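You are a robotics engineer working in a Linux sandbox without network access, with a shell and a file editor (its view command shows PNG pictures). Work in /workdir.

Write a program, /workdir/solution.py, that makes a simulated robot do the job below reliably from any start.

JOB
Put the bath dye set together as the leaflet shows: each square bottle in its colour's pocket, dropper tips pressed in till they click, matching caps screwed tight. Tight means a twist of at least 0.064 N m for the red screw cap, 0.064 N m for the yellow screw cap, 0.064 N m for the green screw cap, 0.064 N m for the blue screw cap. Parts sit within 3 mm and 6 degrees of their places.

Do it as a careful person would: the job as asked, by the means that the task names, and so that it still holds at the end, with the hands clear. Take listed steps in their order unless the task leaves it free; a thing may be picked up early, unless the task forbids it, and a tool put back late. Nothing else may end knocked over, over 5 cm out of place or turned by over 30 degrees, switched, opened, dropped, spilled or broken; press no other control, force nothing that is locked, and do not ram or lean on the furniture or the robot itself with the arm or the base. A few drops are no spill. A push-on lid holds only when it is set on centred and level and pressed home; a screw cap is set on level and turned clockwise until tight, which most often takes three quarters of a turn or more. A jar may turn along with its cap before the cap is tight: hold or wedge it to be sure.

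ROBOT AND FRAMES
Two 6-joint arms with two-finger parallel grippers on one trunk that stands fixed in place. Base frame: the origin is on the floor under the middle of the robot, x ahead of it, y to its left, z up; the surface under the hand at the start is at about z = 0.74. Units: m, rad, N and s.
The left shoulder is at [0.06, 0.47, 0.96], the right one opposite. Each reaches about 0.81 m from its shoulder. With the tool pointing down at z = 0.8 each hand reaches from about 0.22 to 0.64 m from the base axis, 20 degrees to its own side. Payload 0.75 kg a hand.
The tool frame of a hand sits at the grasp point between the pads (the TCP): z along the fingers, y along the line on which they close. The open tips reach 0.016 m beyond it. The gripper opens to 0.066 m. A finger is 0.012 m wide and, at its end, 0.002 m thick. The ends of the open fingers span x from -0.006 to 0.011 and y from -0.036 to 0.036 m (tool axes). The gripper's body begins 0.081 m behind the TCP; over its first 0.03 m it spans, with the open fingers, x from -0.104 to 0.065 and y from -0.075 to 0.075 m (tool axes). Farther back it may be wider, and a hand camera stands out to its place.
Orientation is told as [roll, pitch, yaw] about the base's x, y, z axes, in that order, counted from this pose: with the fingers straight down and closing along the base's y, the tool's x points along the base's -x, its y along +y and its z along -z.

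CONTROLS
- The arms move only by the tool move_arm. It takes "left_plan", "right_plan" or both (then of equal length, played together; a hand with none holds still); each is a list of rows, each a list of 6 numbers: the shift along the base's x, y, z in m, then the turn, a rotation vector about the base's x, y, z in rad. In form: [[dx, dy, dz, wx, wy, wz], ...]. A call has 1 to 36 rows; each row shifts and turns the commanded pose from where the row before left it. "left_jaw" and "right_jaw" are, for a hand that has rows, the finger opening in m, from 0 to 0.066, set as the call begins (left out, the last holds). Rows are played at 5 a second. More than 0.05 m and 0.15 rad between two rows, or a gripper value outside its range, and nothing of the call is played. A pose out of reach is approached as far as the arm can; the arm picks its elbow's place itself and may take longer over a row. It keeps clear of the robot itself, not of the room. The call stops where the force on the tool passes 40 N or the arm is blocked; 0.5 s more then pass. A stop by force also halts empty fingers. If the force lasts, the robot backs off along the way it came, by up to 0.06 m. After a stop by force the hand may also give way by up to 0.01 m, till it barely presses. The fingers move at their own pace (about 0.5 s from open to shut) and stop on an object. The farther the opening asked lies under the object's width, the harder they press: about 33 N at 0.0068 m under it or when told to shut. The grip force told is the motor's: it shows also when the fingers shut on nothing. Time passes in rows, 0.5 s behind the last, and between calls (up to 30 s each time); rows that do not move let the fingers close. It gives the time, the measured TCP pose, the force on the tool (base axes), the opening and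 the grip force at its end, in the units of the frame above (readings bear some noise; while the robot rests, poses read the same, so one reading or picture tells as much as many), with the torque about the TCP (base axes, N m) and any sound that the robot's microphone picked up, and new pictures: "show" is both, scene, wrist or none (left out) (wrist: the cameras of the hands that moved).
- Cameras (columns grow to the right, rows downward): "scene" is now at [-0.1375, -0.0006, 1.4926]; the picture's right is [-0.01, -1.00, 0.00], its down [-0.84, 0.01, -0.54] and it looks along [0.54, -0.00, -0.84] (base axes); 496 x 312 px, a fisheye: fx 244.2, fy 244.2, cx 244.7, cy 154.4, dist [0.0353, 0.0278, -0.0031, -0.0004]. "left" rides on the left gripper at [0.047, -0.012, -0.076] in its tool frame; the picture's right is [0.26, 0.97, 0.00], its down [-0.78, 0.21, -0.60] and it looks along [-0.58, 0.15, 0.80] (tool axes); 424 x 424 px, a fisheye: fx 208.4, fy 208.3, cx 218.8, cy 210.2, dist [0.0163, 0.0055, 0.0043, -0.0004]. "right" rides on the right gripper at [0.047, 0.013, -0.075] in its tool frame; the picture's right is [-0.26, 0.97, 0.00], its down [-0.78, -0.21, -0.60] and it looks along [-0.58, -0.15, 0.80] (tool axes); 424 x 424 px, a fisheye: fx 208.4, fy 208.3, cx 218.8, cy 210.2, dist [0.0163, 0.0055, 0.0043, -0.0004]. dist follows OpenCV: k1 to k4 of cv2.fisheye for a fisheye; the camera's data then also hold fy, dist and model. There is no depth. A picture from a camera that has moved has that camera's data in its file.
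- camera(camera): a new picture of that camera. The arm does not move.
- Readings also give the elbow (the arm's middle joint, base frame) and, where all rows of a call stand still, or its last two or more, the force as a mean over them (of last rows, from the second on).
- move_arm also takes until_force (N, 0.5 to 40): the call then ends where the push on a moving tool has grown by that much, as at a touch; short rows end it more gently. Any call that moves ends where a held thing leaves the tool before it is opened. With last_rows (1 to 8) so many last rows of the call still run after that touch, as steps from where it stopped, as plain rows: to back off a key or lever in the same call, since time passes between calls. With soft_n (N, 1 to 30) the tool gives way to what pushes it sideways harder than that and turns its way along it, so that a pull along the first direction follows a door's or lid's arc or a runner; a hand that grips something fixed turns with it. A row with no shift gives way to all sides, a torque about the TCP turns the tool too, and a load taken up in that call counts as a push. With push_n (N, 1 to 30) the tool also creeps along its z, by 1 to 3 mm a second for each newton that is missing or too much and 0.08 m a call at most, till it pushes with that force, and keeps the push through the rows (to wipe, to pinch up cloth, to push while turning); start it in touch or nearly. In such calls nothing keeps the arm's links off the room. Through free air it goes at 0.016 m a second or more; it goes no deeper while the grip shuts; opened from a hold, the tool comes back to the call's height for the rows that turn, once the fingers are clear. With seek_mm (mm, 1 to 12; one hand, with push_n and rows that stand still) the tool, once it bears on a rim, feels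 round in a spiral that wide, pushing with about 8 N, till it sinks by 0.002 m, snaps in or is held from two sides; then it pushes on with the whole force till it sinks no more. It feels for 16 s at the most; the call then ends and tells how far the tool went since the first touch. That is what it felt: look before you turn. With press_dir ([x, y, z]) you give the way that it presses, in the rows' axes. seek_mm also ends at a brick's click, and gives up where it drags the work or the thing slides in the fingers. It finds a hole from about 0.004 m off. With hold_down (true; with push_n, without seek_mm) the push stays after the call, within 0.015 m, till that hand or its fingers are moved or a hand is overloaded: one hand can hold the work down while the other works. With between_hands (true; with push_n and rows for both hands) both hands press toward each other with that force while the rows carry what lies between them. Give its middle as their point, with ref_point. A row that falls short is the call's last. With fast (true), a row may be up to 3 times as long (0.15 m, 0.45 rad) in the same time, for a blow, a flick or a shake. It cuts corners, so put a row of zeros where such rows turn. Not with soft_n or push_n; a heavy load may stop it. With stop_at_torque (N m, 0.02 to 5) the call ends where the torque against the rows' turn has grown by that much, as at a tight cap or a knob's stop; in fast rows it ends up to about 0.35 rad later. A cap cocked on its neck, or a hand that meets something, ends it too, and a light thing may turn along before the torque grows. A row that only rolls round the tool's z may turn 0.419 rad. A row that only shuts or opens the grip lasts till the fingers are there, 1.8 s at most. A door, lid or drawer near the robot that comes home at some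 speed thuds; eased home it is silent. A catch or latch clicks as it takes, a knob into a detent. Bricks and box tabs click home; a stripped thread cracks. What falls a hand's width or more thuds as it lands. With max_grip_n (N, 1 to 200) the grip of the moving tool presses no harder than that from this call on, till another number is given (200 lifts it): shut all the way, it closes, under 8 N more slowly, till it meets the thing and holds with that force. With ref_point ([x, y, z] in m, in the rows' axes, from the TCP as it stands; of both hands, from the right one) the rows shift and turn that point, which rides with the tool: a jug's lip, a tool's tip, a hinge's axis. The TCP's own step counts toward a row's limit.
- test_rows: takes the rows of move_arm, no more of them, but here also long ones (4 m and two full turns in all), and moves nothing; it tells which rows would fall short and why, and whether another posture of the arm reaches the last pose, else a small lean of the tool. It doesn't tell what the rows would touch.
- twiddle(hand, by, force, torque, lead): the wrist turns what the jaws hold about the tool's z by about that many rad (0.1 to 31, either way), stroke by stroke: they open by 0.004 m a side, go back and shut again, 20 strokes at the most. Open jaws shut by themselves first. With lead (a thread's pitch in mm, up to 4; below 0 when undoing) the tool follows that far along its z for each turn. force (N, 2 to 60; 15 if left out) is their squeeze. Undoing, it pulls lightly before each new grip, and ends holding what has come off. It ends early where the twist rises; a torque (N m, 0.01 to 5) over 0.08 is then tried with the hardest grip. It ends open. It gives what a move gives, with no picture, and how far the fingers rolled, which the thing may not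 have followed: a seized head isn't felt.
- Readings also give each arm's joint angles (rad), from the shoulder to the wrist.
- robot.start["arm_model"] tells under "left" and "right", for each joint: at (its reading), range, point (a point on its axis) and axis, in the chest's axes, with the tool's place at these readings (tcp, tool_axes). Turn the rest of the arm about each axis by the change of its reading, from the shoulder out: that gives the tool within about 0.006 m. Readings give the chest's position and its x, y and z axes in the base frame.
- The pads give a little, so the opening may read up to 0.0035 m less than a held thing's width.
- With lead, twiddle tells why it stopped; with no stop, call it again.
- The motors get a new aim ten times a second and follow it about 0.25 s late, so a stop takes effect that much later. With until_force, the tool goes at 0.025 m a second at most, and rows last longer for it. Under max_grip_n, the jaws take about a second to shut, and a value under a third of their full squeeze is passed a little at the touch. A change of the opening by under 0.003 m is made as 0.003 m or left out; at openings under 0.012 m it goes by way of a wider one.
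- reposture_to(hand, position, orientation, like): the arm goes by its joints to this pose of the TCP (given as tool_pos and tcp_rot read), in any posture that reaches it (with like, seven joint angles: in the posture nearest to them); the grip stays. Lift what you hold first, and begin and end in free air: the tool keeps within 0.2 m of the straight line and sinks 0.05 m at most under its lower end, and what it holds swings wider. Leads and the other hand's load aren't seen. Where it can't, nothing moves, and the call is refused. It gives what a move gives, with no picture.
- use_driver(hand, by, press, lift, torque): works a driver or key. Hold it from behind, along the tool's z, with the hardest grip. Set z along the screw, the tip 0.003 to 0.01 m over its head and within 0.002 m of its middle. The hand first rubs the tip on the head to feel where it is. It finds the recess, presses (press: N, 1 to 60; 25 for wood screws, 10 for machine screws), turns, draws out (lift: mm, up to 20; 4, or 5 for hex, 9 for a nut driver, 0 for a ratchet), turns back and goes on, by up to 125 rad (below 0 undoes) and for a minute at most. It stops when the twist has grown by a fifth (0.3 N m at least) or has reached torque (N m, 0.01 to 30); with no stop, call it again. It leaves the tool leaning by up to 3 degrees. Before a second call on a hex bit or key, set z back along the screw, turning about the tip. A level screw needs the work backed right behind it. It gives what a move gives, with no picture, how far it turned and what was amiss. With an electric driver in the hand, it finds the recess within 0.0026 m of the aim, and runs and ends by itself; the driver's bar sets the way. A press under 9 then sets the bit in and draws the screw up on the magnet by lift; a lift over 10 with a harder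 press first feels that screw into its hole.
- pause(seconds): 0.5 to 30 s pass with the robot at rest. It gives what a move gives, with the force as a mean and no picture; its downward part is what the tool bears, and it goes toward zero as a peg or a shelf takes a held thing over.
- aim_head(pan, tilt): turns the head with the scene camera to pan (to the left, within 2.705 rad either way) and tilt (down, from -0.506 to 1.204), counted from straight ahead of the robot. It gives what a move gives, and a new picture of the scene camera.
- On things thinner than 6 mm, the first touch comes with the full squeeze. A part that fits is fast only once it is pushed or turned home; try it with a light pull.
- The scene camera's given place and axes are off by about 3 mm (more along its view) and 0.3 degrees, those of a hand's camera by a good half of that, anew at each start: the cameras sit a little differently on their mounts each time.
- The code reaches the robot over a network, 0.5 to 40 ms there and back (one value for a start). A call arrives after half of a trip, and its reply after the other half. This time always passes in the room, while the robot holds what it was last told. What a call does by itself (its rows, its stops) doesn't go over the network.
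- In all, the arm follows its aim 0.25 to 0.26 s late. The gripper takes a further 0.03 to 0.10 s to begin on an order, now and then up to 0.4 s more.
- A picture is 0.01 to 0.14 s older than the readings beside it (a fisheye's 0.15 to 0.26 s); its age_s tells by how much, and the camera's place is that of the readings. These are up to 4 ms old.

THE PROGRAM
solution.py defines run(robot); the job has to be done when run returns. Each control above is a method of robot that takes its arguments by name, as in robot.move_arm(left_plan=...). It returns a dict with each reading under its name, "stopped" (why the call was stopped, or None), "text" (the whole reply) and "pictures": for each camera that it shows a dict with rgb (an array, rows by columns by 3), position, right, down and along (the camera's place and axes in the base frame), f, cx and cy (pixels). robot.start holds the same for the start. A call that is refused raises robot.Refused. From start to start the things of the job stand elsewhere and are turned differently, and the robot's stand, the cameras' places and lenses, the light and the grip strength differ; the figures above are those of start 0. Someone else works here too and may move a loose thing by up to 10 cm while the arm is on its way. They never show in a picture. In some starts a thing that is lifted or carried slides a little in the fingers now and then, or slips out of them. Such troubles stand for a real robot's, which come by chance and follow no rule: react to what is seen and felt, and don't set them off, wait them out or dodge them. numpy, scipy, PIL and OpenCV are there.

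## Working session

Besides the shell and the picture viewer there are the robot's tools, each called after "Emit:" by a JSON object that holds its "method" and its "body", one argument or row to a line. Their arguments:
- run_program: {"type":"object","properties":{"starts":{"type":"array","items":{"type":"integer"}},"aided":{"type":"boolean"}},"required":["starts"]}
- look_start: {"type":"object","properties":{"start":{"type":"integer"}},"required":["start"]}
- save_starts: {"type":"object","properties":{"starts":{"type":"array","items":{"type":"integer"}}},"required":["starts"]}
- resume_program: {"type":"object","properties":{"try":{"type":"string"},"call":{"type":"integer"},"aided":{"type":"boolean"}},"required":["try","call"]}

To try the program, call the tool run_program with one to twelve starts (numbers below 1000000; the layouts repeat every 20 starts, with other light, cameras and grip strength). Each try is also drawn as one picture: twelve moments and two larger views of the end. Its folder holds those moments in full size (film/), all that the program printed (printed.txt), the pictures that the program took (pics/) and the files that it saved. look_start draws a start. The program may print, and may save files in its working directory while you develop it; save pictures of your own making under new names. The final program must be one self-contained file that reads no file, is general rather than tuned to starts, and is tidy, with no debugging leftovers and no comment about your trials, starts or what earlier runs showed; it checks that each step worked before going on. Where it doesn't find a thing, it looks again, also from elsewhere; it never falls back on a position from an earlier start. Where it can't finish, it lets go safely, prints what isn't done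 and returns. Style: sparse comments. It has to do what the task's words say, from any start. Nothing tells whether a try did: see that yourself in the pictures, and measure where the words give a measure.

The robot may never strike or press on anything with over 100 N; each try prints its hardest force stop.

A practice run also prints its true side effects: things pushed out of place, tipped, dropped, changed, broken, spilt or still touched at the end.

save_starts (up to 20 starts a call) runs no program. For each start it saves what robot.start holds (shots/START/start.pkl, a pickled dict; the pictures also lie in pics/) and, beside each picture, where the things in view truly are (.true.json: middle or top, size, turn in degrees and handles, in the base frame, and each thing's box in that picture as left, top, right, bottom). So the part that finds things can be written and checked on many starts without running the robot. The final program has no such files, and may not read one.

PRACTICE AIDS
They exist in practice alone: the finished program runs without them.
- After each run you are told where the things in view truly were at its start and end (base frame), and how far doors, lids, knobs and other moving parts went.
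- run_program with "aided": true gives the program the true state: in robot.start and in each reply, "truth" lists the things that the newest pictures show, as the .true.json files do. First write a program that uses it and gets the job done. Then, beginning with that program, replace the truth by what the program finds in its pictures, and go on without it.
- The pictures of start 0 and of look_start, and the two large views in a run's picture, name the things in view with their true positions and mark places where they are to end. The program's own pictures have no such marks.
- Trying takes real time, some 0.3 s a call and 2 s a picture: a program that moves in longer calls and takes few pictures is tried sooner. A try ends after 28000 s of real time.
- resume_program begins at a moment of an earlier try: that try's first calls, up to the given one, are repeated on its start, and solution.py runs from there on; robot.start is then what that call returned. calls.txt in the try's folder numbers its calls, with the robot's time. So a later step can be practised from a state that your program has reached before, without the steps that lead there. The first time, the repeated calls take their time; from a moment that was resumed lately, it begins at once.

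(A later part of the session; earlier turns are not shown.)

Emit:
{"method": "run_program", "body": {
  "starts": [1,2,3,5,9,10,12,13],
  "aided": true
}}

```text
start 1: the program ran to its end; ended at 1312 s after 981 calls; force stops 0; side effects: none; picture: runs/028_start1/film.png
truly, at the start (base frame, m): dye stand middle [0.435, 0.13, 0.757], turned -90.0 degrees; red stock bottle middle [0.326, 0.353, 0.782], turned -89.0 degrees; yellow stock bottle middle [0.33, 0.485, 0.782], turned -97.0 degrees; green stock bottle middle [0.324, 0.287, 0.782], turned -88.0 degrees; blue stock bottle middle [0.328, 0.419, 0.782], turned -94.0 degrees; dropper tip middle [0.398, -0.091, 0.764], turned -80.0 degrees; red screw cap middle [0.345, -0.156, 0.764], turned -80.0 degrees; dropper tip middle [0.408, -0.146, 0.764], turned -80.0 degrees; yellow screw cap middle [0.367, -0.274, 0.764], turned -80.0 degrees; dropper tip middle [0.418, -0.202, 0.764], turned -80.0 degrees; green screw cap middle [0.335, -0.097, 0.764], turned -80.0 degrees; dropper tip middle [0.428, -0.257, 0.764], turned -80.0 degrees; blue screw cap middle [0.356, -0.215, 0.764], turned -80.0 degrees; cap tray middle [0.378, -0.18, 0.748], turned -80.0 degrees; measuring jug middle [0.565, -0.075, 0.812], turned -90.0 degrees; bath bomb middle [0.62, -0.25, 0.768], turned -90.0 degrees
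truly, at the end (base frame, m): dye stand middle [0.433, 0.116, 0.757], turned -91.0 degrees; red stock bottle middle [0.442, 0.209, 0.788], turned 179.0 degrees; yellow stock bottle middle [0.441, 0.146, 0.788], turned -91.0 degrees; green stock bottle middle [0.441, 0.085, 0.788], turned 179.0 degrees; blue stock bottle middle [0.438, 0.024, 0.788], turned 179.0 degrees; red screw cap middle [0.442, 0.209, 0.833], turned 140.0 degrees; yellow screw cap middle [0.441, 0.147, 0.833], turned 91.0 degrees; green screw cap middle [0.441, 0.085, 0.833], turned -77.0 degrees; blue screw cap middle [0.438, 0.024, 0.833], turned 100.0 degrees; bottle tray middle [0.308, 0.388, 0.745], turned -99.0 degrees; dye set leaflet middle [0.515, 0.48, 0.873], turned -90.0 degrees; cap tray middle [0.379, -0.179, 0.748], turned -80.0 degrees; drying tray middle [0.582, -0.325, 0.747], turned -90.0 degrees; bath bomb middle [0.61, -0.405, 0.768], turned -90.0 degrees
truly, parts that move: mould lid turns from 0 (shut) to 172 (open) degrees: -0 at the start, -0 to -0 on the way, -0 at the end
ap 39.8 g 0.0
[950 1256.4]    shut left p [379.88  20.97 839.53] F [2.3, -4.1, 0.8] Mz 0.03 gap 26.7 g 13.1
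[951 1257.3]       bear 0.0 left p [378.18  19.15 839.21] err [-0.5  -1.84  0.4 ] [-0.39 -0.11  1.26] F [0.7, -2.4, 0.1] Mz 0.2 gap 27.3 g 15.0 q5 -1.03 lag 10.4 strain 0.163
[953 1259.1]    open left p [378.18  19.06 839.31] F [0.4, -1.6, -0.1] Mz 0.0 gap 40.2 g 0.0
[953 1259.1]    screwed 13.25
[956 1261.9]    v98 fit sight_stand 189/194 at [372.7  115.4  775.18] moved [0.24 0.1  0.17] [ 0.06  0.08 -0.22]
[956 1261.9]       cap rate 0.72 [1.2 1.2 1.7]
[956 1261.9]    v98 fit sight_cap 102/155 at [379.61  22.16 813.73] moved [ 0.52  0.24 -0.14] [ 0.05  0.38 -0.  ]
[956 1261.9]    cap height -0.1
[956 1261.9]    tightened blue screw cap [0.38, 0.024, 0.833] y98 t0
[956 1261.9] SNAP return
[956 1261.9] == return [440.25 124.42 774.  ] yaw -90.0
[959 1268.3]    v99 fit sight_stand 227/275 at [374.3  111.4  774.86] moved [ 1.6  -4.   -0.32] [-0.36 -0.87 -0.1 ]
[962 1271.2]    v100 fit sight_stand 153/195 at [375.01 112.97 774.17] moved [ 0.71  1.57 -0.69] [ 0.2  -0.15  0.1 ]
[966 1274.8]    settled left p [313.66 113.65 789.63] err [ 0.22  0.3  -1.84] [0.41 0.15 0.1 ] F [-1.4, 5.1, 0.6] Mz -0.01 gap 66.0 g 0.1
[971 1286.4]    match 0.48 [524.79 103.22 774.  ] yaw -102.0
[971 1286.4]    v101 fit find_stand 65/423 at [523.26 103.19 774.  ] moved [-1.54 -0.03  0.  ] [ 0.03 -0.01  0.11]
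[971 1286.4]    returned [523.26 103.19 774.  ] yaw -101.9 dye stand [0.433, 0.116, 0.757] y-91 t0
[971 1286.4] SNAP return
[971 1286.4] == return [440.25 124.42 774.  ] yaw -90.0
[974 1294.5]    v102 fit sight_stand 25/348 at [513.76 100.85 773.61] moved [-9.49 -2.34 -0.39] [-0.2   0.    0.43]
[976 1299.0]    match 0.49 [527.73 102.59 774.  ] yaw -102.0
[976 1299.0]    v103 fit find_stand 63/423 at [529.62 102.48 773.98] moved [ 1.9  -0.11 -0.02] [-0.   -0.05 -0.97]
Trying again: the stand is not where it was.
[976 1299.0] SNAP return
[976 1299.0] == return [440.25 124.42 774.  ] yaw -90.0
[979 1307.1]    v104 fit sight_stand 16/352 at [519.01 104.46 773.09] moved [-10.61   1.98  -0.91] [-0.06 -0.02  0.04]
[981 1311.6]    match 0.48 [534.22 104.28 774.  ] yaw -102.0
[981 1311.6]    v105 fit find_stand 63/423 at [533.25 106.51 774.  ] moved [-0.97  2.23 -0.  ] [ 0.01 -0.    1.37]
Trying again: the stand is not where it was.
Stopped: the stand could not be put back where it stood.
The set is complete.
[981 1311.6] max rss MB 133 cpu 78.046355813
[981 1311.6] END pictures 107

start 2: the program ran to its end; ended at 1071 s after 803 calls; force stops 0; side effects: none; picture: runs/028_start2/film.png
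truly, at the start (base frame, m): dye stand middle [0.337, -0.031, 0.757], turned -89.0 degrees; red stock bottle middle [0.252, 0.257, 0.782], turned -87.0 degrees; yellow stock bottle middle [0.253, 0.389, 0.782], turned -95.0 degrees; green stock bottle middle [0.252, 0.191, 0.782], turned -86.0 degrees; blue stock bottle middle [0.253, 0.323, 0.782], turned -92.0 degrees; dropper tip middle [0.358, -0.242, 0.764], turned -85.0 degrees; red screw cap middle [0.3, -0.301, 0.764], turned -85.0 degrees; dropper tip middle [0.363, -0.298, 0.764], turned -85.0 degrees; yellow screw cap middle [0.311, -0.421, 0.764], turned -85.0 degrees; dropper tip middle [0.368, -0.354, 0.764], turned -85.0 degrees; green screw cap middle [0.295, -0.242, 0.764], turned -85.0 degrees; dropper tip middle [0.373, -0.409, 0.764], turned -85.0 degrees; blue screw cap middle [0.306, -0.361, 0.764], turned -85.0 degrees; spare cup middle [0.515, -0.06, 0.763], turned -90.0 degrees; spare cup middle [0.53, 0.04, 0.763], turned -90.0 degrees; cap tray middle [0.331, -0.329, 0.748], turned -85.0 degrees
truly, at the end (base frame, m): dye stand middle [0.337, -0.031, 0.757], turned -89.0 degrees; red stock bottle middle [0.344, 0.062, 0.788], turned -2.0 degrees; yellow stock bottle middle [0.345, 0.0, 0.788], turned -92.0 degrees; green stock bottle middle [0.346, -0.062, 0.788], turned -2.0 degrees; blue stock bottle middle [0.346, -0.124, 0.788], turned -2.0 degrees; red screw cap middle [0.344, 0.062, 0.833], turned 134.0 degrees; dropper tip middle [0.346, -0.062, 0.834], turned -84.0 degrees; yellow screw cap middle [0.345, 0.0, 0.833], turned -44.0 degrees; green screw cap middle [0.346, -0.062, 0.833], turned 94.0 degrees; dropper tip middle [0.345, 0.0, 0.834], turned -76.0 degrees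; blue screw cap middle [0.346, -0.124, 0.833], turned -85.0 degrees; bottle tray middle [0.253, 0.29, 0.745], turned -90.0 degrees; cap tray middle [0.335, -0.327, 0.748], turned -84.0 degrees; dye set leaflet middle [0.465, 0.33, 0.873], turned -90.0 degrees; measuring jug middle [0.515, -0.225, 0.812], turned -90.0 degrees; drying tray middle [0.532, -0.475, 0.747], turned -90.0 degrees
F [-3.1, -1.9, 1.3] Mz 0.01 gap 39.5 g 0.0 q5 -0.13 lag -9.3 strain -0.051
[781 1042.5]    settled right p [ 351.74 -123.68  838.47] err [ 0.07 -0.05 -0.6 ] [ 0.13 -0.01  0.19] F [0.9, 0.4, -2.9] Mz 0.0 gap 39.5 g 0.0
[783 1045.6]    shut right p [ 352.29 -122.81  838.83] F [-0.4, -0.2, 0.2] Mz 0.0 gap 26.7 g 12.1
[784 1047.4]       bear 0.0 right p [ 352.07 -123.92  839.02] err [-0.01  0.31  0.31] [-0.08 -0.2   0.43] F [0.7, 1.6, -0.8] Mz 0.01 gap 26.5 g 11.9 q5 0.54 lag 1.8 strain 0.016
[785 1048.3]       bear 0.0 right p [ 352.18 -124.21  838.93] err [0.07 0.26 0.34] [-0.11 -0.23  0.3 ] F [-1.8, -0.5, 0.9] Mz 0.02 gap 26.5 g 11.7 q5 0.79 lag -1.1 strain 0.004
[786 1049.3]       bear 0.0 right p [ 352.29 -124.4   838.84] err [0.21 0.32 0.36] [-0.13 -0.26  0.52] F [-1.6, -1.2, 0.3] Mz 0.03 gap 26.5 g 12.4 q5 1.04 lag 2.1 strain 0.028
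[787 1050.2]       bear 0.0 right p [ 352.29 -124.62  838.52] err [0.31 0.34 0.16] [-0.15 -0.19  0.61] F [-2.0, -2.0, 0.3] Mz 0.11 gap 26.7 g 12.3 q5 1.29 lag 4.7 strain 0.083
[788 1051.2]       bear 0.0 right p [ 352.1  -124.82  838.41] err [0.27 0.33 0.09] [-0.23 -0.17  0.98] F [-1.5, -1.6, 2.5] Mz 0.11 gap 26.7 g 12.5 q5 1.53 lag 10.5 strain 0.118
[790 1053.1]    open right p [ 352.3  -124.87  838.36] F [2.1, 1.6, 0.4] Mz -0.01 gap 39.8 g 0.0
[791 1056.0]       bear 0 right p [ 352.09 -124.53  838.62] err [ 0.11 -0.55  0.29] [-0.12 -0.17 -0.57] F [-0.5, 0.2, 0.0] Mz 0.0 gap 39.8 g 0.1 q5 0.29 lag -14.3 strain -0.086
[794 1058.5]    settled right p [ 352.44 -123.39  839.56] err [0.49 0.53 1.24] [ 0.19 -0.01  0.07] F [-0.6, -1.0, -2.1] Mz 0.04 gap 39.8 g 0.0
[796 1061.7]    shut right p [ 353.31 -122.85  840.51] F [-2.1, -1.9, -0.2] Mz -0.03 gap 27.2 g 11.3
[797 1063.2]       bear 0.0 right p [ 354.05 -123.24  840.3 ] err [1.98 0.91 1.98] [ 0.08 -0.5   0.95] F [3.8, 3.2, 1.9] Mz 0.19 gap 26.5 g 12.4 q5 0.45 lag 12.9 strain 0.172
[799 1065.1]    open right p [ 354.04 -123.1   840.43] F [-0.1, 0.9, -0.1] Mz 0.0 gap 39.5 g 0.2
[799 1065.1]    screwed 13.0
[802 1067.9]    v84 fit sight_stand 265/317 at [340.81 -31.89 774.39] moved [-2.19  0.18 -0.56] [-0.08  0.06  0.12]
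[802 1067.9]       cap rate 0.77 [ 1.2 -0.4 -0.1]
[802 1067.9]    v84 fit sight_cap 110/156 at [ 349.29 -124.65  815.2 ] moved [ 0.11 -0.44  2.32] [-0.06 -0.05 -0.  ]
[802 1067.9]    cap height 2.3
[802 1067.9]    tightened blue screw cap [0.346, -0.124, 0.833] y-85 t0
The set is complete.
[803 1071.4] max rss MB 142 cpu 59.180501195
[803 1071.4] END pictures 86

start 3: the program ran to its end; ended at 1283 s after 948 calls; force stops 0; side effects: none; picture: runs/028_start3/film.png
truly, at the start (base frame, m): dye stand middle [0.397, 0.025, 0.757], turned -87.0 degrees; red stock bottle middle [0.305, 0.295, 0.782], turned -86.0 degrees; yellow stock bottle middle [0.303, 0.427, 0.782], turned -94.0 degrees; green stock bottle middle [0.306, 0.229, 0.782], turned -85.0 degrees; blue stock bottle middle [0.304, 0.361, 0.782], turned -91.0 degrees; dropper tip middle [0.41, -0.205, 0.764], turned -86.0 degrees; red screw cap middle [0.352, -0.264, 0.764], turned -86.0 degrees; dropper tip middle [0.415, -0.261, 0.764], turned -86.0 degrees; yellow screw cap middle [0.361, -0.383, 0.764], turned -86.0 degrees; dropper tip middle [0.419, -0.317, 0.764], turned -86.0 degrees; green screw cap middle [0.347, -0.204, 0.764], turned -86.0 degrees; dropper tip middle [0.424, -0.373, 0.764], turned -86.0 degrees; blue screw cap middle [0.357, -0.324, 0.764], turned -86.0 degrees; cap tray middle [0.382, -0.292, 0.748], turned -86.0 degrees; bath bomb middle [0.62, -0.35, 0.768], turned -90.0 degrees; measuring jug middle [0.565, -0.175, 0.812], turned -90.0 degrees
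truly, at the end (base frame, m): dye stand middle [0.394, 0.008, 0.757], turned -87.0 degrees; red stock bottle middle [0.397, 0.102, 0.788], turned 1.0 degrees; yellow stock bottle middle [0.4, 0.04, 0.788], turned -88.0 degrees; green stock bottle middle [0.404, -0.022, 0.788], turned -179.0 degrees; blue stock bottle middle [0.407, -0.084, 0.788], turned -180.0 degrees; red screw cap middle [0.397, 0.102, 0.833], turned 136.0 degrees; dropper tip middle [0.407, -0.084, 0.834], turned -84.0 degrees; yellow screw cap middle [0.4, 0.04, 0.833], turned 139.0 degrees; dropper tip middle [0.404, -0.022, 0.834], turned -79.0 degrees; green screw cap middle [0.404, -0.022, 0.833], turned 110.0 degrees; blue screw cap middle [0.407, -0.084, 0.833], turned 109.0 degrees; bottle tray middle [0.304, 0.328, 0.745], turned -89.0 degrees; cap tray middle [0.384, -0.292, 0.748], turned -85.0 degrees; dye set leaflet middle [0.515, 0.38, 0.873], turned -90.0 degrees; drying tray middle [0.582, -0.425, 0.747], turned -90.0 degrees
1.14 2.1 ] [ 0.81 -0.78  0.29] F [2.8, 2.6, 4.7] Mz 0.04 gap 26.6 g 12.3 q5 1.08 lag 6.5 strain 0.059
[920 1246.4]       bear 0.0 right p [406.77 -81.96 840.36] err [1.39 1.07 2.02] [ 0.68 -0.75  0.51] F [-0.1, 0.9, 3.8] Mz 0.06 gap 26.6 g 12.2 q5 1.32 lag 9.6 strain 0.088
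[921 1247.3]       bear 0.0 right p [406.27 -81.66 840.05] err [1.05 1.56 1.84] [ 0.7  -0.85  0.79] F [1.2, 1.9, 3.3] Mz 0.1 gap 26.6 g 12.0 q5 1.57 lag 12.5 strain 0.125
[923 1249.2]    open right p [406.67 -80.05 838.13] F [3.4, 3.4, -0.2] Mz -0.01 gap 39.7 g 0.0
[924 1252.7]       bear 0 right p [404.76 -79.67 841.94] err [-0.45  2.09  3.72] [ 1.27 -0.3  -0.21] F [1.6, 1.8, 1.1] Mz 0.01 gap 39.7 g 0.0 q5 -0.06 lag 3.0 strain 0.023
[927 1255.1]    settled right p [404.98 -82.29 838.69] err [-0.18 -0.58  0.48] [-0.08  0.16 -0.14] F [-5.7, -6.0, -0.2] Mz -0.04 gap 39.7 g 0.0
[929 1258.6]    shut right p [404.68 -82.39 838.39] F [-0.1, -0.5, -0.2] Mz 0.0 gap 26.9 g 12.2
[930 1259.6]       bear 0.0 right p [405.38 -81.29 838.18] err [0.04 0.61 0.06] [ 0.19 -0.13  0.98] F [4.3, 5.1, 0.3] Mz 0.12 gap 26.7 g 11.2 q5 0.12 lag 22.2 strain 0.193
[932 1261.5]    open right p [405.38 -81.08 838.07] F [2.6, 3.3, 0.2] Mz -0.01 gap 39.6 g 0.0
[933 1264.5]       bear 0 right p [404.69 -81.6  840.8 ] err [0.6  0.   2.68] [-0.2   0.24 -0.18] F [-5.0, -5.8, -1.1] Mz -0.01 gap 39.6 g 0.1 q5 -1.26 lag 3.8 strain 0.018
[936 1266.9]    settled right p [404.39 -81.68 838.89] err [ 0.36 -0.05  0.77] [-0.01 -0.01  0.03] F [6.5, 5.4, -1.2] Mz -0.03 gap 39.6 g 0.0
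[938 1270.4]    shut right p [404.4  -82.58 838.19] F [2.4, 2.7, 1.2] Mz 0.05 gap 26.9 g 11.2
[939 1271.4]       bear 0.0 right p [405.3  -83.78 838.3 ] err [ 1.04 -2.25  0.18] [-0.32 -0.15  0.74] F [0.0, -0.8, 4.1] Mz 0.09 gap 26.9 g 11.5 q5 -1.09 lag 25.4 strain 0.197
[941 1273.3]    open right p [405.41 -84.19 838.21] F [2.1, 2.8, 1.0] Mz -0.06 gap 39.6 g 0.1
[941 1273.3]    screwed 12.875
[944 1276.1]    v93 fit sight_stand 288/295 at [393.64  10.22 774.51] moved [1.33 0.13 0.17] [ 0.08 -0.01 -0.07]
[944 1276.1]       cap rate 0.70 [-0.4  0.4 -1. ]
[944 1276.1]    v93 fit sight_cap 94/155 at [405.42 -82.45 814.27] moved [-0.34  0.    1.1 ] [ 0.1  -0.13  0.  ]
[944 1276.1]    cap height 1.1
[944 1276.1]    tightened blue screw cap [0.407, -0.084, 0.833] y109 t0
[946 1278.2]    open right p [404.93 -85.75 886.69] F [-1.2, -0.9, -1.2] Mz -0.02 gap 51.6 g 0.1
The set is complete.
[948 1283.2] max rss MB 141 cpu 69.750509486
[948 1283.2] END pictures 95

start 5: the program ran to its end; ended at 1139 s after 826 calls; force stops 0; side effects: stock blue cap is still touched; picture: runs/028_start5/film.png
truly, at the start (base frame, m): dye stand middle [0.467, 0.019, 0.757], turned -93.0 degrees; red stock bottle middle [0.382, 0.3, 0.782], turned -87.0 degrees; yellow stock bottle middle [0.382, 0.432, 0.782], turned -95.0 degrees; green stock bottle middle [0.382, 0.234, 0.782], turned -86.0 degrees; blue stock bottle middle [0.382, 0.366, 0.782], turned -92.0 degrees; dropper tip middle [0.419, -0.193, 0.764], turned -90.0 degrees; red screw cap middle [0.357, -0.248, 0.764], turned -90.0 degrees; dropper tip middle [0.42, -0.249, 0.764], turned -90.0 degrees; yellow screw cap middle [0.358, -0.368, 0.764], turned -90.0 degrees; dropper tip middle [0.42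, -0.305, 0.764], turned -90.0 degrees; green screw cap middle [0.356, -0.188, 0.764], turned -90.0 degrees; dropper tip middle [0.421, -0.361, 0.764], turned -90.0 degrees; blue screw cap middle [0.357, -0.308, 0.764], turned -90.0 degrees; cap tray middle [0.385, -0.277, 0.748], turned -90.0 degrees; spare cup middle [0.615, -0.01, 0.763], turned -90.0 degrees; bottle tray middle [0.382, 0.333, 0.745], turned -90.0 degrees
truly, at the end (base frame, m): dye stand middle [0.39, 0.015, 0.757], turned -93.0 degrees; red stock bottle middle [0.402, 0.108, 0.788], turned -5.0 degrees; yellow stock bottle middle [0.399, 0.046, 0.788], turned -96.0 degrees; green stock bottle middle [0.396, -0.016, 0.788], turned -5.0 degrees; blue stock bottle middle [0.394, -0.077, 0.788], turned -3.0 degrees; dropper tip middle [0.396, -0.016, 0.834], turned -94.0 degrees; red screw cap middle [0.402, 0.108, 0.833], turned 130.0 degrees; yellow screw cap middle [0.399, 0.046, 0.833], turned 129.0 degrees; green screw cap middle [0.396, -0.016, 0.833], turned 104.0 degrees; blue screw cap middle [0.22, -0.399, 0.978], turned 107.0 degrees; bottle tray middle [0.382, 0.333, 0.745], turned -90.0 degrees; cap tray middle [0.387, -0.276, 0.748], turned -89.0 degrees; dye set leaflet middle [0.565, 0.38, 0.873], turned -90.0 degrees
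 0.02] [-0.   -0.1  -0.34]
Trying again: the stand is not where it was.
[811 1103.3] SNAP blue cap
[811 1103.3] == place right blue cap [ 359.87 -307.08  745.43] yaw 180.0
[814 1111.0]    v96 fit sight_load 76/86 at [393.47 -80.43 854.38] moved [-0.06 -0.03  0.14] [-0.02 -0.08  0.  ]
[814 1111.0]    v96 fit sight_load 75/86 at [393.48 -80.44 854.38] moved [-0.06 -0.03  0.14] [-0.02 -0.07  0.  ]
[814 1111.0]       held [ 1.78  0.02 26.35] [ 0.18 -0.51 -0.  ] | blue screw cap [0.393, -0.079, 0.873] y102 t4
[814 1111.0]    v96 fit sight_stand 20/241 at [365.52  19.64 774.15] moved [-3.13  6.3   0.15] [-0.02  0.   -0.25]
[816 1115.1]    match 0.47 [371.02  13.17 774.  ] yaw -78.0
[816 1115.1]    v97 fit find_stand 97/423 at [369.57  12.91 774.02] moved [-1.45 -0.26  0.02] [ 0.03 -0.17 -0.79]
Trying again: the stand is not where it was.
[816 1115.1] SNAP blue cap
[816 1115.1] == place right blue cap [ 359.87 -307.08  745.43] yaw 180.0
[819 1122.7]    v98 fit sight_load 72/82 at [393.06 -81.86 852.27] moved [-0.03 -0.04 -0.03] [-0.01 -0.07  0.  ]
[819 1122.7]    v98 fit sight_load 72/82 at [393.06 -81.87 852.27] moved [-0.03 -0.05 -0.04] [-0.01 -0.07  0.  ]
[819 1122.7]       held [ 1.82 -0.02 26.38] [ 0.2  -0.57 -0.  ] | blue screw cap [0.393, -0.081, 0.871] y122 t4
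[819 1122.7]    v98 fit sight_stand 22/233 at [367.73  19.15 774.24] moved [-1.85  6.24  0.24] [ 0.01 -0.01 -0.71]
[821 1126.8]    match 0.47 [371.02  13.17 774.  ] yaw -78.0
[821 1126.8]    v99 fit find_stand 98/423 at [369.85  12.81 774.03] moved [-1.18 -0.37  0.03] [ 0.02 -0.17 -1.04]
Trying again: the stand is not where it was.
[821 1126.8] SNAP blue cap
[821 1126.8] == place right blue cap [ 359.87 -307.08  745.43] yaw 180.0
[824 1134.5]    v100 fit sight_load 75/83 at [394.72 -81.   852.81] moved [-0.12  0.02  0.15] [ 0.   -0.03  0.  ]
[824 1134.5]    v100 fit sight_load 75/83 at [394.72 -81.   852.81] moved [-0.12  0.02  0.15] [ 0.   -0.03  0.  ]
[824 1134.5]       held [ 1.94  0.02 26.24] [ 0.2 -0.6 -0. ] | blue screw cap [0.394, -0.08, 0.871] y121 t4
[824 1134.5]    v100 fit sight_stand 26/235 at [368.19  18.22 774.89] moved [-1.66  5.41  0.89] [ 0.02 -0.02 -1.1 ]
[826 1138.6]    match 0.47 [371.02  13.17 774.  ] yaw -78.0
[826 1138.6]    v101 fit find_stand 95/423 at [368.88  13.26 774.01] moved [-2.14  0.09  0.01] [ 0.01 -0.14 -0.51]
Trying again: the stand is not where it was.
[826 1138.6] ABORT too many setbacks
[826 1138.6] max rss MB 141 cpu 85.721523966
[826 1138.6] END pictures 103

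start 9: the program ran to its end; ended at 898 s after 667 calls; force stops 0; side effects: stock yellow cap is still touched; picture: runs/028_start9/film.png
truly, at the start (base frame, m): dye stand middle [0.334, 0.168, 0.757], turned 91.0 degrees; red stock bottle middle [0.293, 0.471, 0.782], turned -84.0 degrees; yellow stock bottle middle [0.287, 0.603, 0.782], turned -92.0 degrees; green stock bottle middle [0.296, 0.405, 0.782], turned -83.0 degrees; blue stock bottle middle [0.29, 0.537, 0.782], turned -89.0 degrees; dropper tip middle [0.338, -0.07, 0.764], turned -90.0 degrees; red screw cap middle [0.275, -0.124, 0.764], turned -90.0 degrees; dropper tip middle [0.338, -0.126, 0.764], turned -90.0 degrees; yellow screw cap middle [0.275, -0.244, 0.764], turned -90.0 degrees; dropper tip middle [0.338, -0.182, 0.764], turned -90.0 degrees; green screw cap middle [0.275, -0.064, 0.764], turned -90.0 degrees; dropper tip middle [0.338, -0.238, 0.764], turned -90.0 degrees; blue screw cap middle [0.275, -0.184, 0.764], turned -90.0 degrees; spare cup middle [0.515, 0.14, 0.763], turned -90.0 degrees; spare cup middle [0.53, 0.24, 0.763], turned -90.0 degrees; cap tray middle [0.303, -0.154, 0.748], turned -90.0 degrees
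truly, at the end (base frame, m): dye stand middle [0.334, 0.168, 0.757], turned 91.0 degrees; red stock bottle middle [0.328, 0.075, 0.788], turned -2.0 degrees; yellow stock bottle middle [0.327, 0.137, 0.788], turned -88.0 degrees; green stock bottle middle [0.326, 0.199, 0.788], turned 1.0 degrees; blue stock bottle middle [0.325, 0.26, 0.788], turned -179.0 degrees; dropper tip middle [0.326, 0.199, 0.834], turned 93.0 degrees; red screw cap middle [0.328, 0.075, 0.833], turned 131.0 degrees; dropper tip middle [0.325, 0.26, 0.834], turned 92.0 degrees; yellow screw cap middle [0.218, 0.397, 0.973], turned 135.0 degrees; green screw cap middle [0.275, -0.062, 0.764], turned -90.0 degrees; blue screw cap middle [0.276, -0.182, 0.764], turned -90.0 degrees; bottle tray middle [0.291, 0.504, 0.745], turned -87.0 degrees; dye set leaflet middle [0.465, 0.53, 0.873], turned -90.0 degrees; cap tray middle [0.304, -0.152, 0.748], turned -90.0 degrees; spare cup middle [0.53, 0.24, 0.763], turned -90.0 degrees; bath bomb middle [0.56, -0.355, 0.768], turned -90.0 degrees
24.07 139.58 751.42] moved [ 0.48 -0.    0.01] [-0.01  0.02  0.52]
[652 875.3]       off centre [-0.01 -0.48]
[654 878.4]    settled left p [325.28 138.92 867.4 ] err [ 0.13 -1.42 -0.25] [ 0.08 -0.06  0.03] F [0.3, -0.1, 2.2] Mz 0.02 gap 26.2 g 33.0
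[656 879.4]    v90 fit sight_load 73/79 at [323.77 138.63 840.89] moved [0.03 0.03 0.02] [ 0.04 -0.07  0.  ]
[656 879.4]    v90 fit sight_load 74/80 at [323.76 138.63 840.9 ] moved [0.02 0.03 0.03] [ 0.04 -0.07  0.  ]
[656 879.4]       held [ 1.33 -0.08 26.23] [-0.68 -0.51  0.  ] | yellow screw cap [0.325, 0.136, 0.859] y136 t1
[656 879.4]    v90 fit sight_stand 54/58 at [329.57 168.79 774.51] moved [-0.82 -2.01 -0.84] [ 0.8   0.15 -0.34]
[658 883.1]    match 0.53 [334. 167. 774.] yaw 90.0
[658 883.1]    v91 fit find_stand 258/423 at [336.53 169.25 774.01] moved [2.53 2.25 0.01] [-0.22 -0.07  1.05]
Trying again: the stand is not where it was.
[658 883.1] SNAP yellow cap
[658 883.1] == place left yellow cap [256.32  15.93 743.32] yaw 0.0
[661 890.2]    v92 fit sight_load 68/79 at [327.93 143.04 861.7 ] moved [-0.01  0.02  0.07] [ 0.02 -0.07 -0.  ]
[661 890.2]    v92 fit sight_load 68/79 at [327.92 143.04 861.7 ] moved [-0.02  0.02  0.08] [ 0.02 -0.07 -0.  ]
[661 890.2]       held [ 1.34 -0.06 26.16] [-0.7  -0.58  0.  ] | yellow screw cap [0.33, 0.14, 0.88] y136 t2
[661 890.2]    v92 fit sight_stand 86/120 at [330.11 170.29 775.14] moved [-6.41  1.04  1.14] [-0.01 -0.29  0.23]
[661 890.2]    v92 fit sight_socket 88/124 at [324.   139.43 751.13] moved [0.57 0.3  0.02] [-0.02  0.02  0.43]
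[661 890.2]       off centre [ 0.29 -0.57]
[663 893.2]    settled left p [325.46 139.91 867.61] err [0.46 0.04 0.35] [-0.01 -0.02 -0.25] F [0.7, -1.4, 2.7] Mz 0.03 gap 26.2 g 32.9
[665 894.2]    v93 fit sight_load 75/79 at [323.88 139.59 841.24] moved [-0.02 -0.    0.08] [ 0.02 -0.07  0.  ]
[665 894.2]    v93 fit sight_load 75/79 at [323.88 139.59 841.23] moved [-0.02 -0.    0.07] [ 0.02 -0.07  0.  ]
[665 894.2]       held [ 1.37 -0.07 26.08] [-0.72 -0.65  0.  ] | yellow screw cap [0.325, 0.137, 0.86] y136 t1
[665 894.2]    v93 fit sight_stand 30/33 at [329.76 169.79 775.07] moved [-0.36 -0.5  -0.07] [-0.01  0.14 -0.61]
[667 897.9]    match 0.53 [334. 167. 774.] yaw 90.0
[667 897.9]    v94 fit find_stand 263/423 at [336.49 169.17 774.03] moved [2.49 2.17 0.03] [-0.22 -0.07  1.04]
Trying again: the stand is not where it was.
[667 897.9] ABORT too many setbacks
[667 897.9] max rss MB 136 cpu 77.670906334
[667 897.9] END pictures 96

start 10: the program ran to its end; ended at 976 s after 788 calls; force stops 0; side effects: none; picture: runs/028_start10/film.png
truly, at the start (base frame, m): dye stand middle [0.322, 0.069, 0.757], turned -89.0 degrees; red stock bottle middle [0.224, 0.385, 0.782], turned -83.0 degrees; yellow stock bottle middle [0.215, 0.517, 0.782], turned -91.0 degrees; green stock bottle middle [0.228, 0.319, 0.782], turned -82.0 degrees; blue stock bottle middle [0.22, 0.451, 0.782], turned -88.0 degrees; dropper tip middle [0.289, -0.13, 0.764], turned -84.0 degrees; red screw cap middle [0.232, -0.191, 0.764], turned -84.0 degrees; dropper tip middle [0.295, -0.186, 0.764], turned -84.0 degrees; yellow screw cap middle [0.246, -0.31, 0.764], turned -84.0 degrees; dropper tip middle [0.302, -0.242, 0.764], turned -84.0 degrees; green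 screw cap middle [0.226, -0.131, 0.764], turned -84.0 degrees; dropper tip middle [0.308, -0.297, 0.764], turned -84.0 degrees; blue screw cap middle [0.239, -0.251, 0.764], turned -84.0 degrees; measuring jug middle [0.465, -0.125, 0.812], turned -90.0 degrees; bath bomb middle [0.52, -0.3, 0.768], turned -90.0 degrees; cap tray middle [0.264, -0.218, 0.748], turned -84.0 degrees
truly, at the end (base frame, m): dye stand middle [0.322, 0.069, 0.757], turned -89.0 degrees; red stock bottle middle [0.329, 0.162, 0.788], turned -92.0 degrees; yellow stock bottle middle [0.33, 0.1, 0.788], turned 178.0 degrees; green stock bottle middle [0.331, 0.038, 0.788], turned 1.0 degrees; blue stock bottle middle [0.332, -0.023, 0.788], turned -179.0 degrees; red screw cap middle [0.329, 0.162, 0.833], turned 134.0 degrees; dropper tip middle [0.332, -0.023, 0.834], turned -79.0 degrees; yellow screw cap middle [0.33, 0.1, 0.833], turned 134.0 degrees; green screw cap middle [0.226, -0.13, 0.764], turned -84.0 degrees; dropper tip middle [0.331, 0.038, 0.834], turned -79.0 degrees; blue screw cap middle [0.24, -0.249, 0.764], turned -84.0 degrees; cap tray middle [0.264, -0.216, 0.748], turned -84.0 degrees; bottle tray middle [0.222, 0.418, 0.745], turned -86.0 degrees; dye set leaflet middle [0.415, 0.43, 0.873], turned -90.0 degrees; measuring jug middle [0.465, -0.125, 0.812], turned -90.0 degrees; spare cup middle [0.465, 0.04, 0.763], turned -90.0 degrees
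 open right p [ 220.98 -399.41  977.28] F [4.0, 2.0, 0.9] Mz 0.0 gap 44.0 g 0.1
[752 907.9] move_arm TEXT right hand out of reach, approached as far as the arm can: row 4 (row 4: the arm would meet the robot's body; short by 0.011 m and 0.0 rad)
Trying again: the right arm was stopped: it cannot get there.
[754 909.7]    open right p [ 185.56 -137.25  843.68] F [-1.1, -0.6, -0.8] Mz 0.0 gap 56.2 g 0.2
[757 914.6] SNAP green cap
[757 914.6] == pick right green cap [ 226.95 -132.38  744.  ] yaw 180.0
[758 915.7]    open right p [ 220.38 -399.51  976.98] F [3.8, 2.4, 1.3] Mz -0.02 gap 44.0 g 0.1
[761 925.0] move_arm TEXT right hand out of reach, approached as far as the arm can: row 4 (row 4: the arm would meet the robot's body; short by 0.013 m and 0.0 rad)
Trying again: the right arm was stopped: it cannot get there.
[763 926.6]    open right p [ 185.97 -134.45  844.39] F [-1.8, -2.5, -0.2] Mz -0.01 gap 56.2 g 0.0
[766 931.5] SNAP green cap
[766 931.5] == pick right green cap [ 226.95 -132.38  744.  ] yaw 180.0
[767 932.6]    open right p [ 220.18 -399.81  976.58] F [3.4, 1.9, 0.7] Mz 0.0 gap 44.0 g 0.1
[770 941.9] move_arm TEXT right hand out of reach, approached as far as the arm can: row 4 (row 4: the arm would meet the robot's body; short by 0.013 m and 0.0 rad)
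Trying again: the right arm was stopped: it cannot get there.
[772 943.7]    open right p [ 186.37 -132.75  844.29] F [-1.0, -2.5, -0.8] Mz -0.01 gap 56.2 g 0.0
[775 948.6] SNAP green cap
[775 948.6] == pick right green cap [ 226.95 -132.38  744.  ] yaw 180.0
[776 949.7]    open right p [ 220.58 -399.31  976.58] F [3.0, 1.8, -0.5] Mz -0.03 gap 44.0 g 0.0
[779 959.0] move_arm TEXT right hand out of reach, approached as far as the arm can: row 4 (row 4: the arm would meet the robot's body; short by 0.014 m and 0.0 rad)
Trying again: the right arm was stopped: it cannot get there.
[781 960.8]    open right p [ 185.07 -134.14  843.38] F [-1.1, -2.2, -1.0] Mz 0.03 gap 56.2 g 0.2
[784 965.7] SNAP green cap
[784 965.7] == pick right green cap [ 226.95 -132.38  744.  ] yaw 180.0
[785 966.8]    open right p [ 220.18 -399.5   976.58] F [3.6, 1.6, 0.3] Mz -0.02 gap 44.0 g 0.1
[788 976.0] move_arm TEXT right hand out of reach, approached as far as the arm can: row 4 (row 4: the arm would meet the robot's body; short by 0.017 m and 0.0 rad)
Trying again: the right arm was stopped: it cannot get there.
[788 976.0] ABORT too many setbacks
[788 976.0] max rss MB 141 cpu 53.385824674
[788 976.0] END pictures 76

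start 12: the program ran to its end; ended at 1234 s after 884 calls; force stops 0; side effects: stock blue cap is still touched; picture: runs/028_start12/film.png
truly, at the start (base frame, m): dye stand middle [0.477, 0.076, 0.757], turned -89.0 degrees; red stock bottle middle [0.376, 0.343, 0.782], turned -78.0 degrees; yellow stock bottle middle [0.354, 0.473, 0.782], turned -86.0 degrees; green stock bottle middle [0.386, 0.278, 0.782], turned -77.0 degrees; blue stock bottle middle [0.365, 0.408, 0.782], turned -83.0 degrees; dropper tip middle [0.42, -0.13, 0.764], turned -91.0 degrees; red screw cap middle [0.356, -0.184, 0.764], turned -91.0 degrees; dropper tip middle [0.419, -0.186, 0.764], turned -91.0 degrees; yellow screw cap middle [0.355, -0.304, 0.764], turned -91.0 degrees; dropper tip middle [0.418, -0.242, 0.764], turned -91.0 degrees; green screw cap middle [0.357, -0.124, 0.764], turned -91.0 degrees; dropper tip middle [0.418, -0.298, 0.764], turned -91.0 degrees; blue screw cap middle [0.355, -0.244, 0.764], turned -91.0 degrees; cap tray middle [0.384, -0.214, 0.748], turned -91.0 degrees; measuring jug middle [0.615, -0.125, 0.812], turned -90.0 degrees; spare cup middle [0.615, 0.04, 0.763], turned -90.0 degrees
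truly, at the end (base frame, m): dye stand middle [0.396, 0.057, 0.757], turned -87.0 degrees; red stock bottle middle [0.4, 0.15, 0.788], turned 1.0 degrees; yellow stock bottle middle [0.403, 0.088, 0.788], turned -90.0 degrees; green stock bottle middle [0.406, 0.026, 0.788], turned -1.0 degrees; blue stock bottle middle [0.409, -0.035, 0.788], turned -177.0 degrees; red screw cap middle [0.4, 0.15, 0.833], turned 135.0 degrees; dropper tip middle [0.409, -0.035, 0.834], turned -87.0 degrees; yellow screw cap middle [0.403, 0.088, 0.833], turned 133.0 degrees; green screw cap middle [0.406, 0.026, 0.833], turned 89.0 degrees; blue screw cap middle [0.214, -0.397, 0.978], turned 90.0 degrees; bottle tray middle [0.37, 0.375, 0.745], turned -81.0 degrees; cap tray middle [0.385, -0.214, 0.748], turned -90.0 degrees; dye set leaflet middle [0.565, 0.43, 0.873], turned -90.0 degrees
.92 0.06] [ 0.06 -0.06 -0.05]
Trying again: the stand is not where it was.
[869 1196.5] SNAP blue cap
[869 1196.5] == place right blue cap [ 361.4  -244.22  745.25] yaw 180.0
[872 1204.7]    v98 fit sight_load 74/84 at [413.97 -23.93 850.62] moved [-0.11 -0.02  0.13] [ 0.02 -0.06  0.  ]
[872 1204.7]    v98 fit sight_load 74/84 at [413.97 -23.93 850.61] moved [-0.11 -0.02  0.12] [ 0.02 -0.06  0.  ]
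[872 1204.7]       held [ 0.48  0.04 27.47] [-0.12 -0.47  0.  ] | blue screw cap [0.412, -0.023, 0.87] y108 t3
[872 1204.7]    v98 fit sight_stand 33/302 at [375.46  58.63 773.58] moved [-0.91 -9.55 -0.42] [ 0.02  0.01 -0.16]
[874 1209.2]    match 0.46 [375.46  67.26 774.  ] yaw -72.0
[874 1209.2]    v99 fit find_stand 122/423 at [376.31  67.69 774.06] moved [0.84 0.43 0.06] [ 0.04 -0.08 -0.32]
Trying again: the stand is not where it was.
[874 1209.2] SNAP blue cap
[874 1209.2] == place right blue cap [ 361.4  -244.22  745.25] yaw 180.0
[877 1217.3]    v100 fit sight_load 77/84 at [412.91 -24.11 851.67] moved [-0.13 -0.    0.15] [ 0.02 -0.07  0.  ]
[877 1217.3]    v100 fit sight_load 75/84 at [412.91 -24.11 851.66] moved [-0.13 -0.    0.14] [ 0.02 -0.07  0.  ]
[877 1217.3]       held [ 0.61  0.08 27.32] [-0.12 -0.54  0.  ] | blue screw cap [0.411, -0.023, 0.871] y108 t3
[877 1217.3]    v100 fit sight_stand 26/291 at [375.52  59.97 774.19] moved [-0.78 -7.72  0.19] [ 0.01  0.01 -0.31]
[879 1221.8]    match 0.45 [375.46  67.26 774.  ] yaw -72.0
[879 1221.8]    v101 fit find_stand 120/423 at [376.08  67.89 774.07] moved [0.62 0.63 0.07] [ 0.01 -0.05 -0.42]
Trying again: the stand is not where it was.
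[879 1221.8] SNAP blue cap
[879 1221.8] == place right blue cap [ 361.4  -244.22  745.25] yaw 180.0
[882 1229.9]    v102 fit sight_load 80/85 at [413.71 -24.89 850.99] moved [-0.12 -0.03  0.17] [ 0.   -0.06  0.  ]
[882 1229.9]    v102 fit sight_load 80/85 at [413.71 -24.89 850.99] moved [-0.12 -0.03  0.17] [ 0.   -0.06  0.  ]
[882 1229.9]       held [ 0.74  0.08 27.16] [-0.1  -0.59  0.  ] | blue screw cap [0.412, -0.024, 0.87] y107 t3
[882 1229.9]    v102 fit sight_stand 32/271 at [380.21  60.11 774.05] moved [ 4.13 -7.78  0.05] [0.01 0.   0.12]
[884 1234.4]    match 0.45 [375.46  67.26 774.  ] yaw -72.0
[884 1234.4]    v103 fit find_stand 113/423 at [375.73  67.81 774.03] moved [0.27 0.54 0.03] [ 0.03 -0.03 -0.1 ]
Trying again: the stand is not where it was.
[884 1234.4] ABORT too many setbacks
[884 1234.4] max rss MB 141 cpu 85.829164058
[884 1234.4] END pictures 105

start 13: the program ran to its end; ended at 222 s after 155 calls; force stops 0; side effects: stock green is still touched; picture: runs/028_start13/film.png
truly, at the start (base frame, m): dye stand middle [0.512, 0.023, 0.757], turned -90.0 degrees; red stock bottle middle [0.445, 0.326, 0.782], turned -83.0 degrees; yellow stock bottle middle [0.436, 0.458, 0.782], turned -91.0 degrees; green stock bottle middle [0.45, 0.26, 0.782], turned -82.0 degrees; blue stock bottle middle [0.441, 0.392, 0.782], turned -88.0 degrees; dropper tip middle [0.518, -0.191, 0.764], turned -93.0 degrees; red screw cap middle [0.453, -0.242, 0.764], turned -93.0 degrees; dropper tip middle [0.516, -0.247, 0.764], turned -93.0 degrees; yellow screw cap middle [0.447, -0.362, 0.764], turned -93.0 degrees; dropper tip middle [0.513, -0.303, 0.764], turned -93.0 degrees; green screw cap middle [0.456, -0.182, 0.764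], turned -93.0 degrees; dropper tip middle [0.51, -0.359, 0.764], turned -93.0 degrees; blue screw cap middle [0.45, -0.302, 0.764], turned -93.0 degrees; cap tray middle [0.479, -0.273, 0.748], turned -93.0 degrees; bottle tray middle [0.443, 0.359, 0.745], turned -86.0 degrees; measuring jug middle [0.665, -0.175, 0.812], turned -90.0 degrees
truly, at the end (base frame, m): dye stand middle [0.387, 0.007, 0.757], turned -89.0 degrees; red stock bottle middle [0.393, 0.1, 0.788], turned 2.0 degrees; yellow stock bottle middle [0.395, 0.037, 0.788], turned -89.0 degrees; green stock bottle middle [0.22, 0.402, 0.963], turned -91.0 degrees; blue stock bottle middle [0.441, 0.392, 0.782], turned -88.0 degrees; red screw cap middle [0.453, -0.242, 0.764], turned -93.0 degrees; yellow screw cap middle [0.447, -0.362, 0.764], turned -93.0 degrees; dropper tip middle [0.513, -0.303, 0.764], turned -93.0 degrees; green screw cap middle [0.456, -0.182, 0.764], turned -93.0 degrees; dropper tip middle [0.51, -0.359, 0.764], turned -93.0 degrees; blue screw cap middle [0.45, -0.302, 0.764], turned -93.0 degrees; bottle tray middle [0.443, 0.359, 0.745], turned -86.0 degrees; cap tray middle [0.479, -0.273, 0.748], turned -93.0 degrees; dye set leaflet middle [0.615, 0.38, 0.873], turned -90.0 degrees
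y-82 t0
[139 190.7]    settled left p [456.12 263.07 845.01] err [ 1.41 -0.27  1.  ] [-0.12 -0.26  0.18] F [6.7, -2.5, -1.5] Mz 0.0 gap 52.1 g 0.0
[141 191.7]       scan bottle green 0.005 [(0.79, [451.0, 263.0])]
[141 191.7]    v24 fit sight 169/261 at [451.57 262.41 744.29] moved [ 0.23 -0.44  0.28] [-0.04 -0.08  0.07]
[141 191.7]       in tool [  4.48   0.23 100.7 ] 
[142 193.6]       start foot err [-0.73 -1.47 10.44] sag [-3.24 24.62  1.87 -3.21  6.89  1.41] play [ 3.11 21.62  5.31  2.49  2.83  3.25]
[143 194.3]       step foot err [ 0.41 -0.56  7.82] [ 0.43 -0.17  0.23] F [-1.3, 0.2, 1.3] q-aim [-2.28  5.84  2.64 -1.52  2.89  3.69]
[144 195.0]       step foot err [ 0.2  -0.84  4.82] [ 0.51 -0.04 -0.16] F [-2.4, 1.9, 1.7] q-aim [-2.31  6.3   0.98  0.66  8.22  1.91]
[145 195.7]       step foot err [ 0.84 -0.39  1.71] [ 0.68 -0.25 -0.04] F [-2.3, 0.7, 1.0] q-aim [-2.85  5.63  3.57 -2.14  2.67 -1.26]
[146 196.4]       step foot err [ 0.65 -0.4  -0.09] [ 0.57 -0.27 -0.04] F [-2.2, 0.6, 1.3] q-aim [-3.72  4.26  4.79 -2.52 -3.97 -2.22]
[146 196.4]    lowered left -0.1 left p [455.54 262.41 802.7 ] err [ 0.6  -0.5  -0.09] [ 0.57 -0.27 -0.04] F [-2.2, 0.6, 1.3] Mz -0.01 gap 52.1 g 0.0
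[147 197.9]    shut left p [454.54 262.3  801.9 ] F [1.4, 0.0, 6.1] Mz -0.01 gap 33.1 g 33.3
[148 199.5] == put_down left green bottle [451.57 262.41 744.29] yaw 8.6
[152 211.7]    v25 fit sight_load 130/180 at [329.43  -7.96 767.9 ] moved [ 0.56 -0.07  1.94] [ 0.01 -0.15 -0.04]
[152 211.7]    v25 fit sight_load 128/182 at [328.73  -8.01 767.24] moved [-0.14 -0.12  1.28] [ 0.07 -0.1  -0.01]
[152 211.7]       held [ 4.83  0.07 56.45] [0.01 0.15 0.04] | green stock bottle [0.326, -0.008, 0.804] y89 t1
[155 222.2]    match 0.71 [391.  11. 774.] yaw -90.0
[155 222.2]    v26 fit find_stand 375/449 at [392.27  11.37 774.24] moved [1.27 0.37 0.24] [-0.06  0.09  1.18]
Trying again: something is in the way on the table.
[155 222.2] SNAP green bottle
[155 222.2] == put_down left green bottle [451.57 262.41 744.29] yaw 8.6
Stopped: there is no room to pass the green bottle on.
[155 222.2] == put_down left green bottle [451.57 262.41 744.29] yaw 8.6
While drawing back: there is no room to pass the green bottle on.
Not done: green bottle, blue bottle, dropper tip of the red bottle, dropper tip of the yellow bottle, dropper tip of the green bottle, dropper tip of the blue bottle, red cap, yellow cap, green cap, blue cap.
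[155 222.2] max rss MB 140 cpu 30.709122245
[155 222.2] END pictures 28
```

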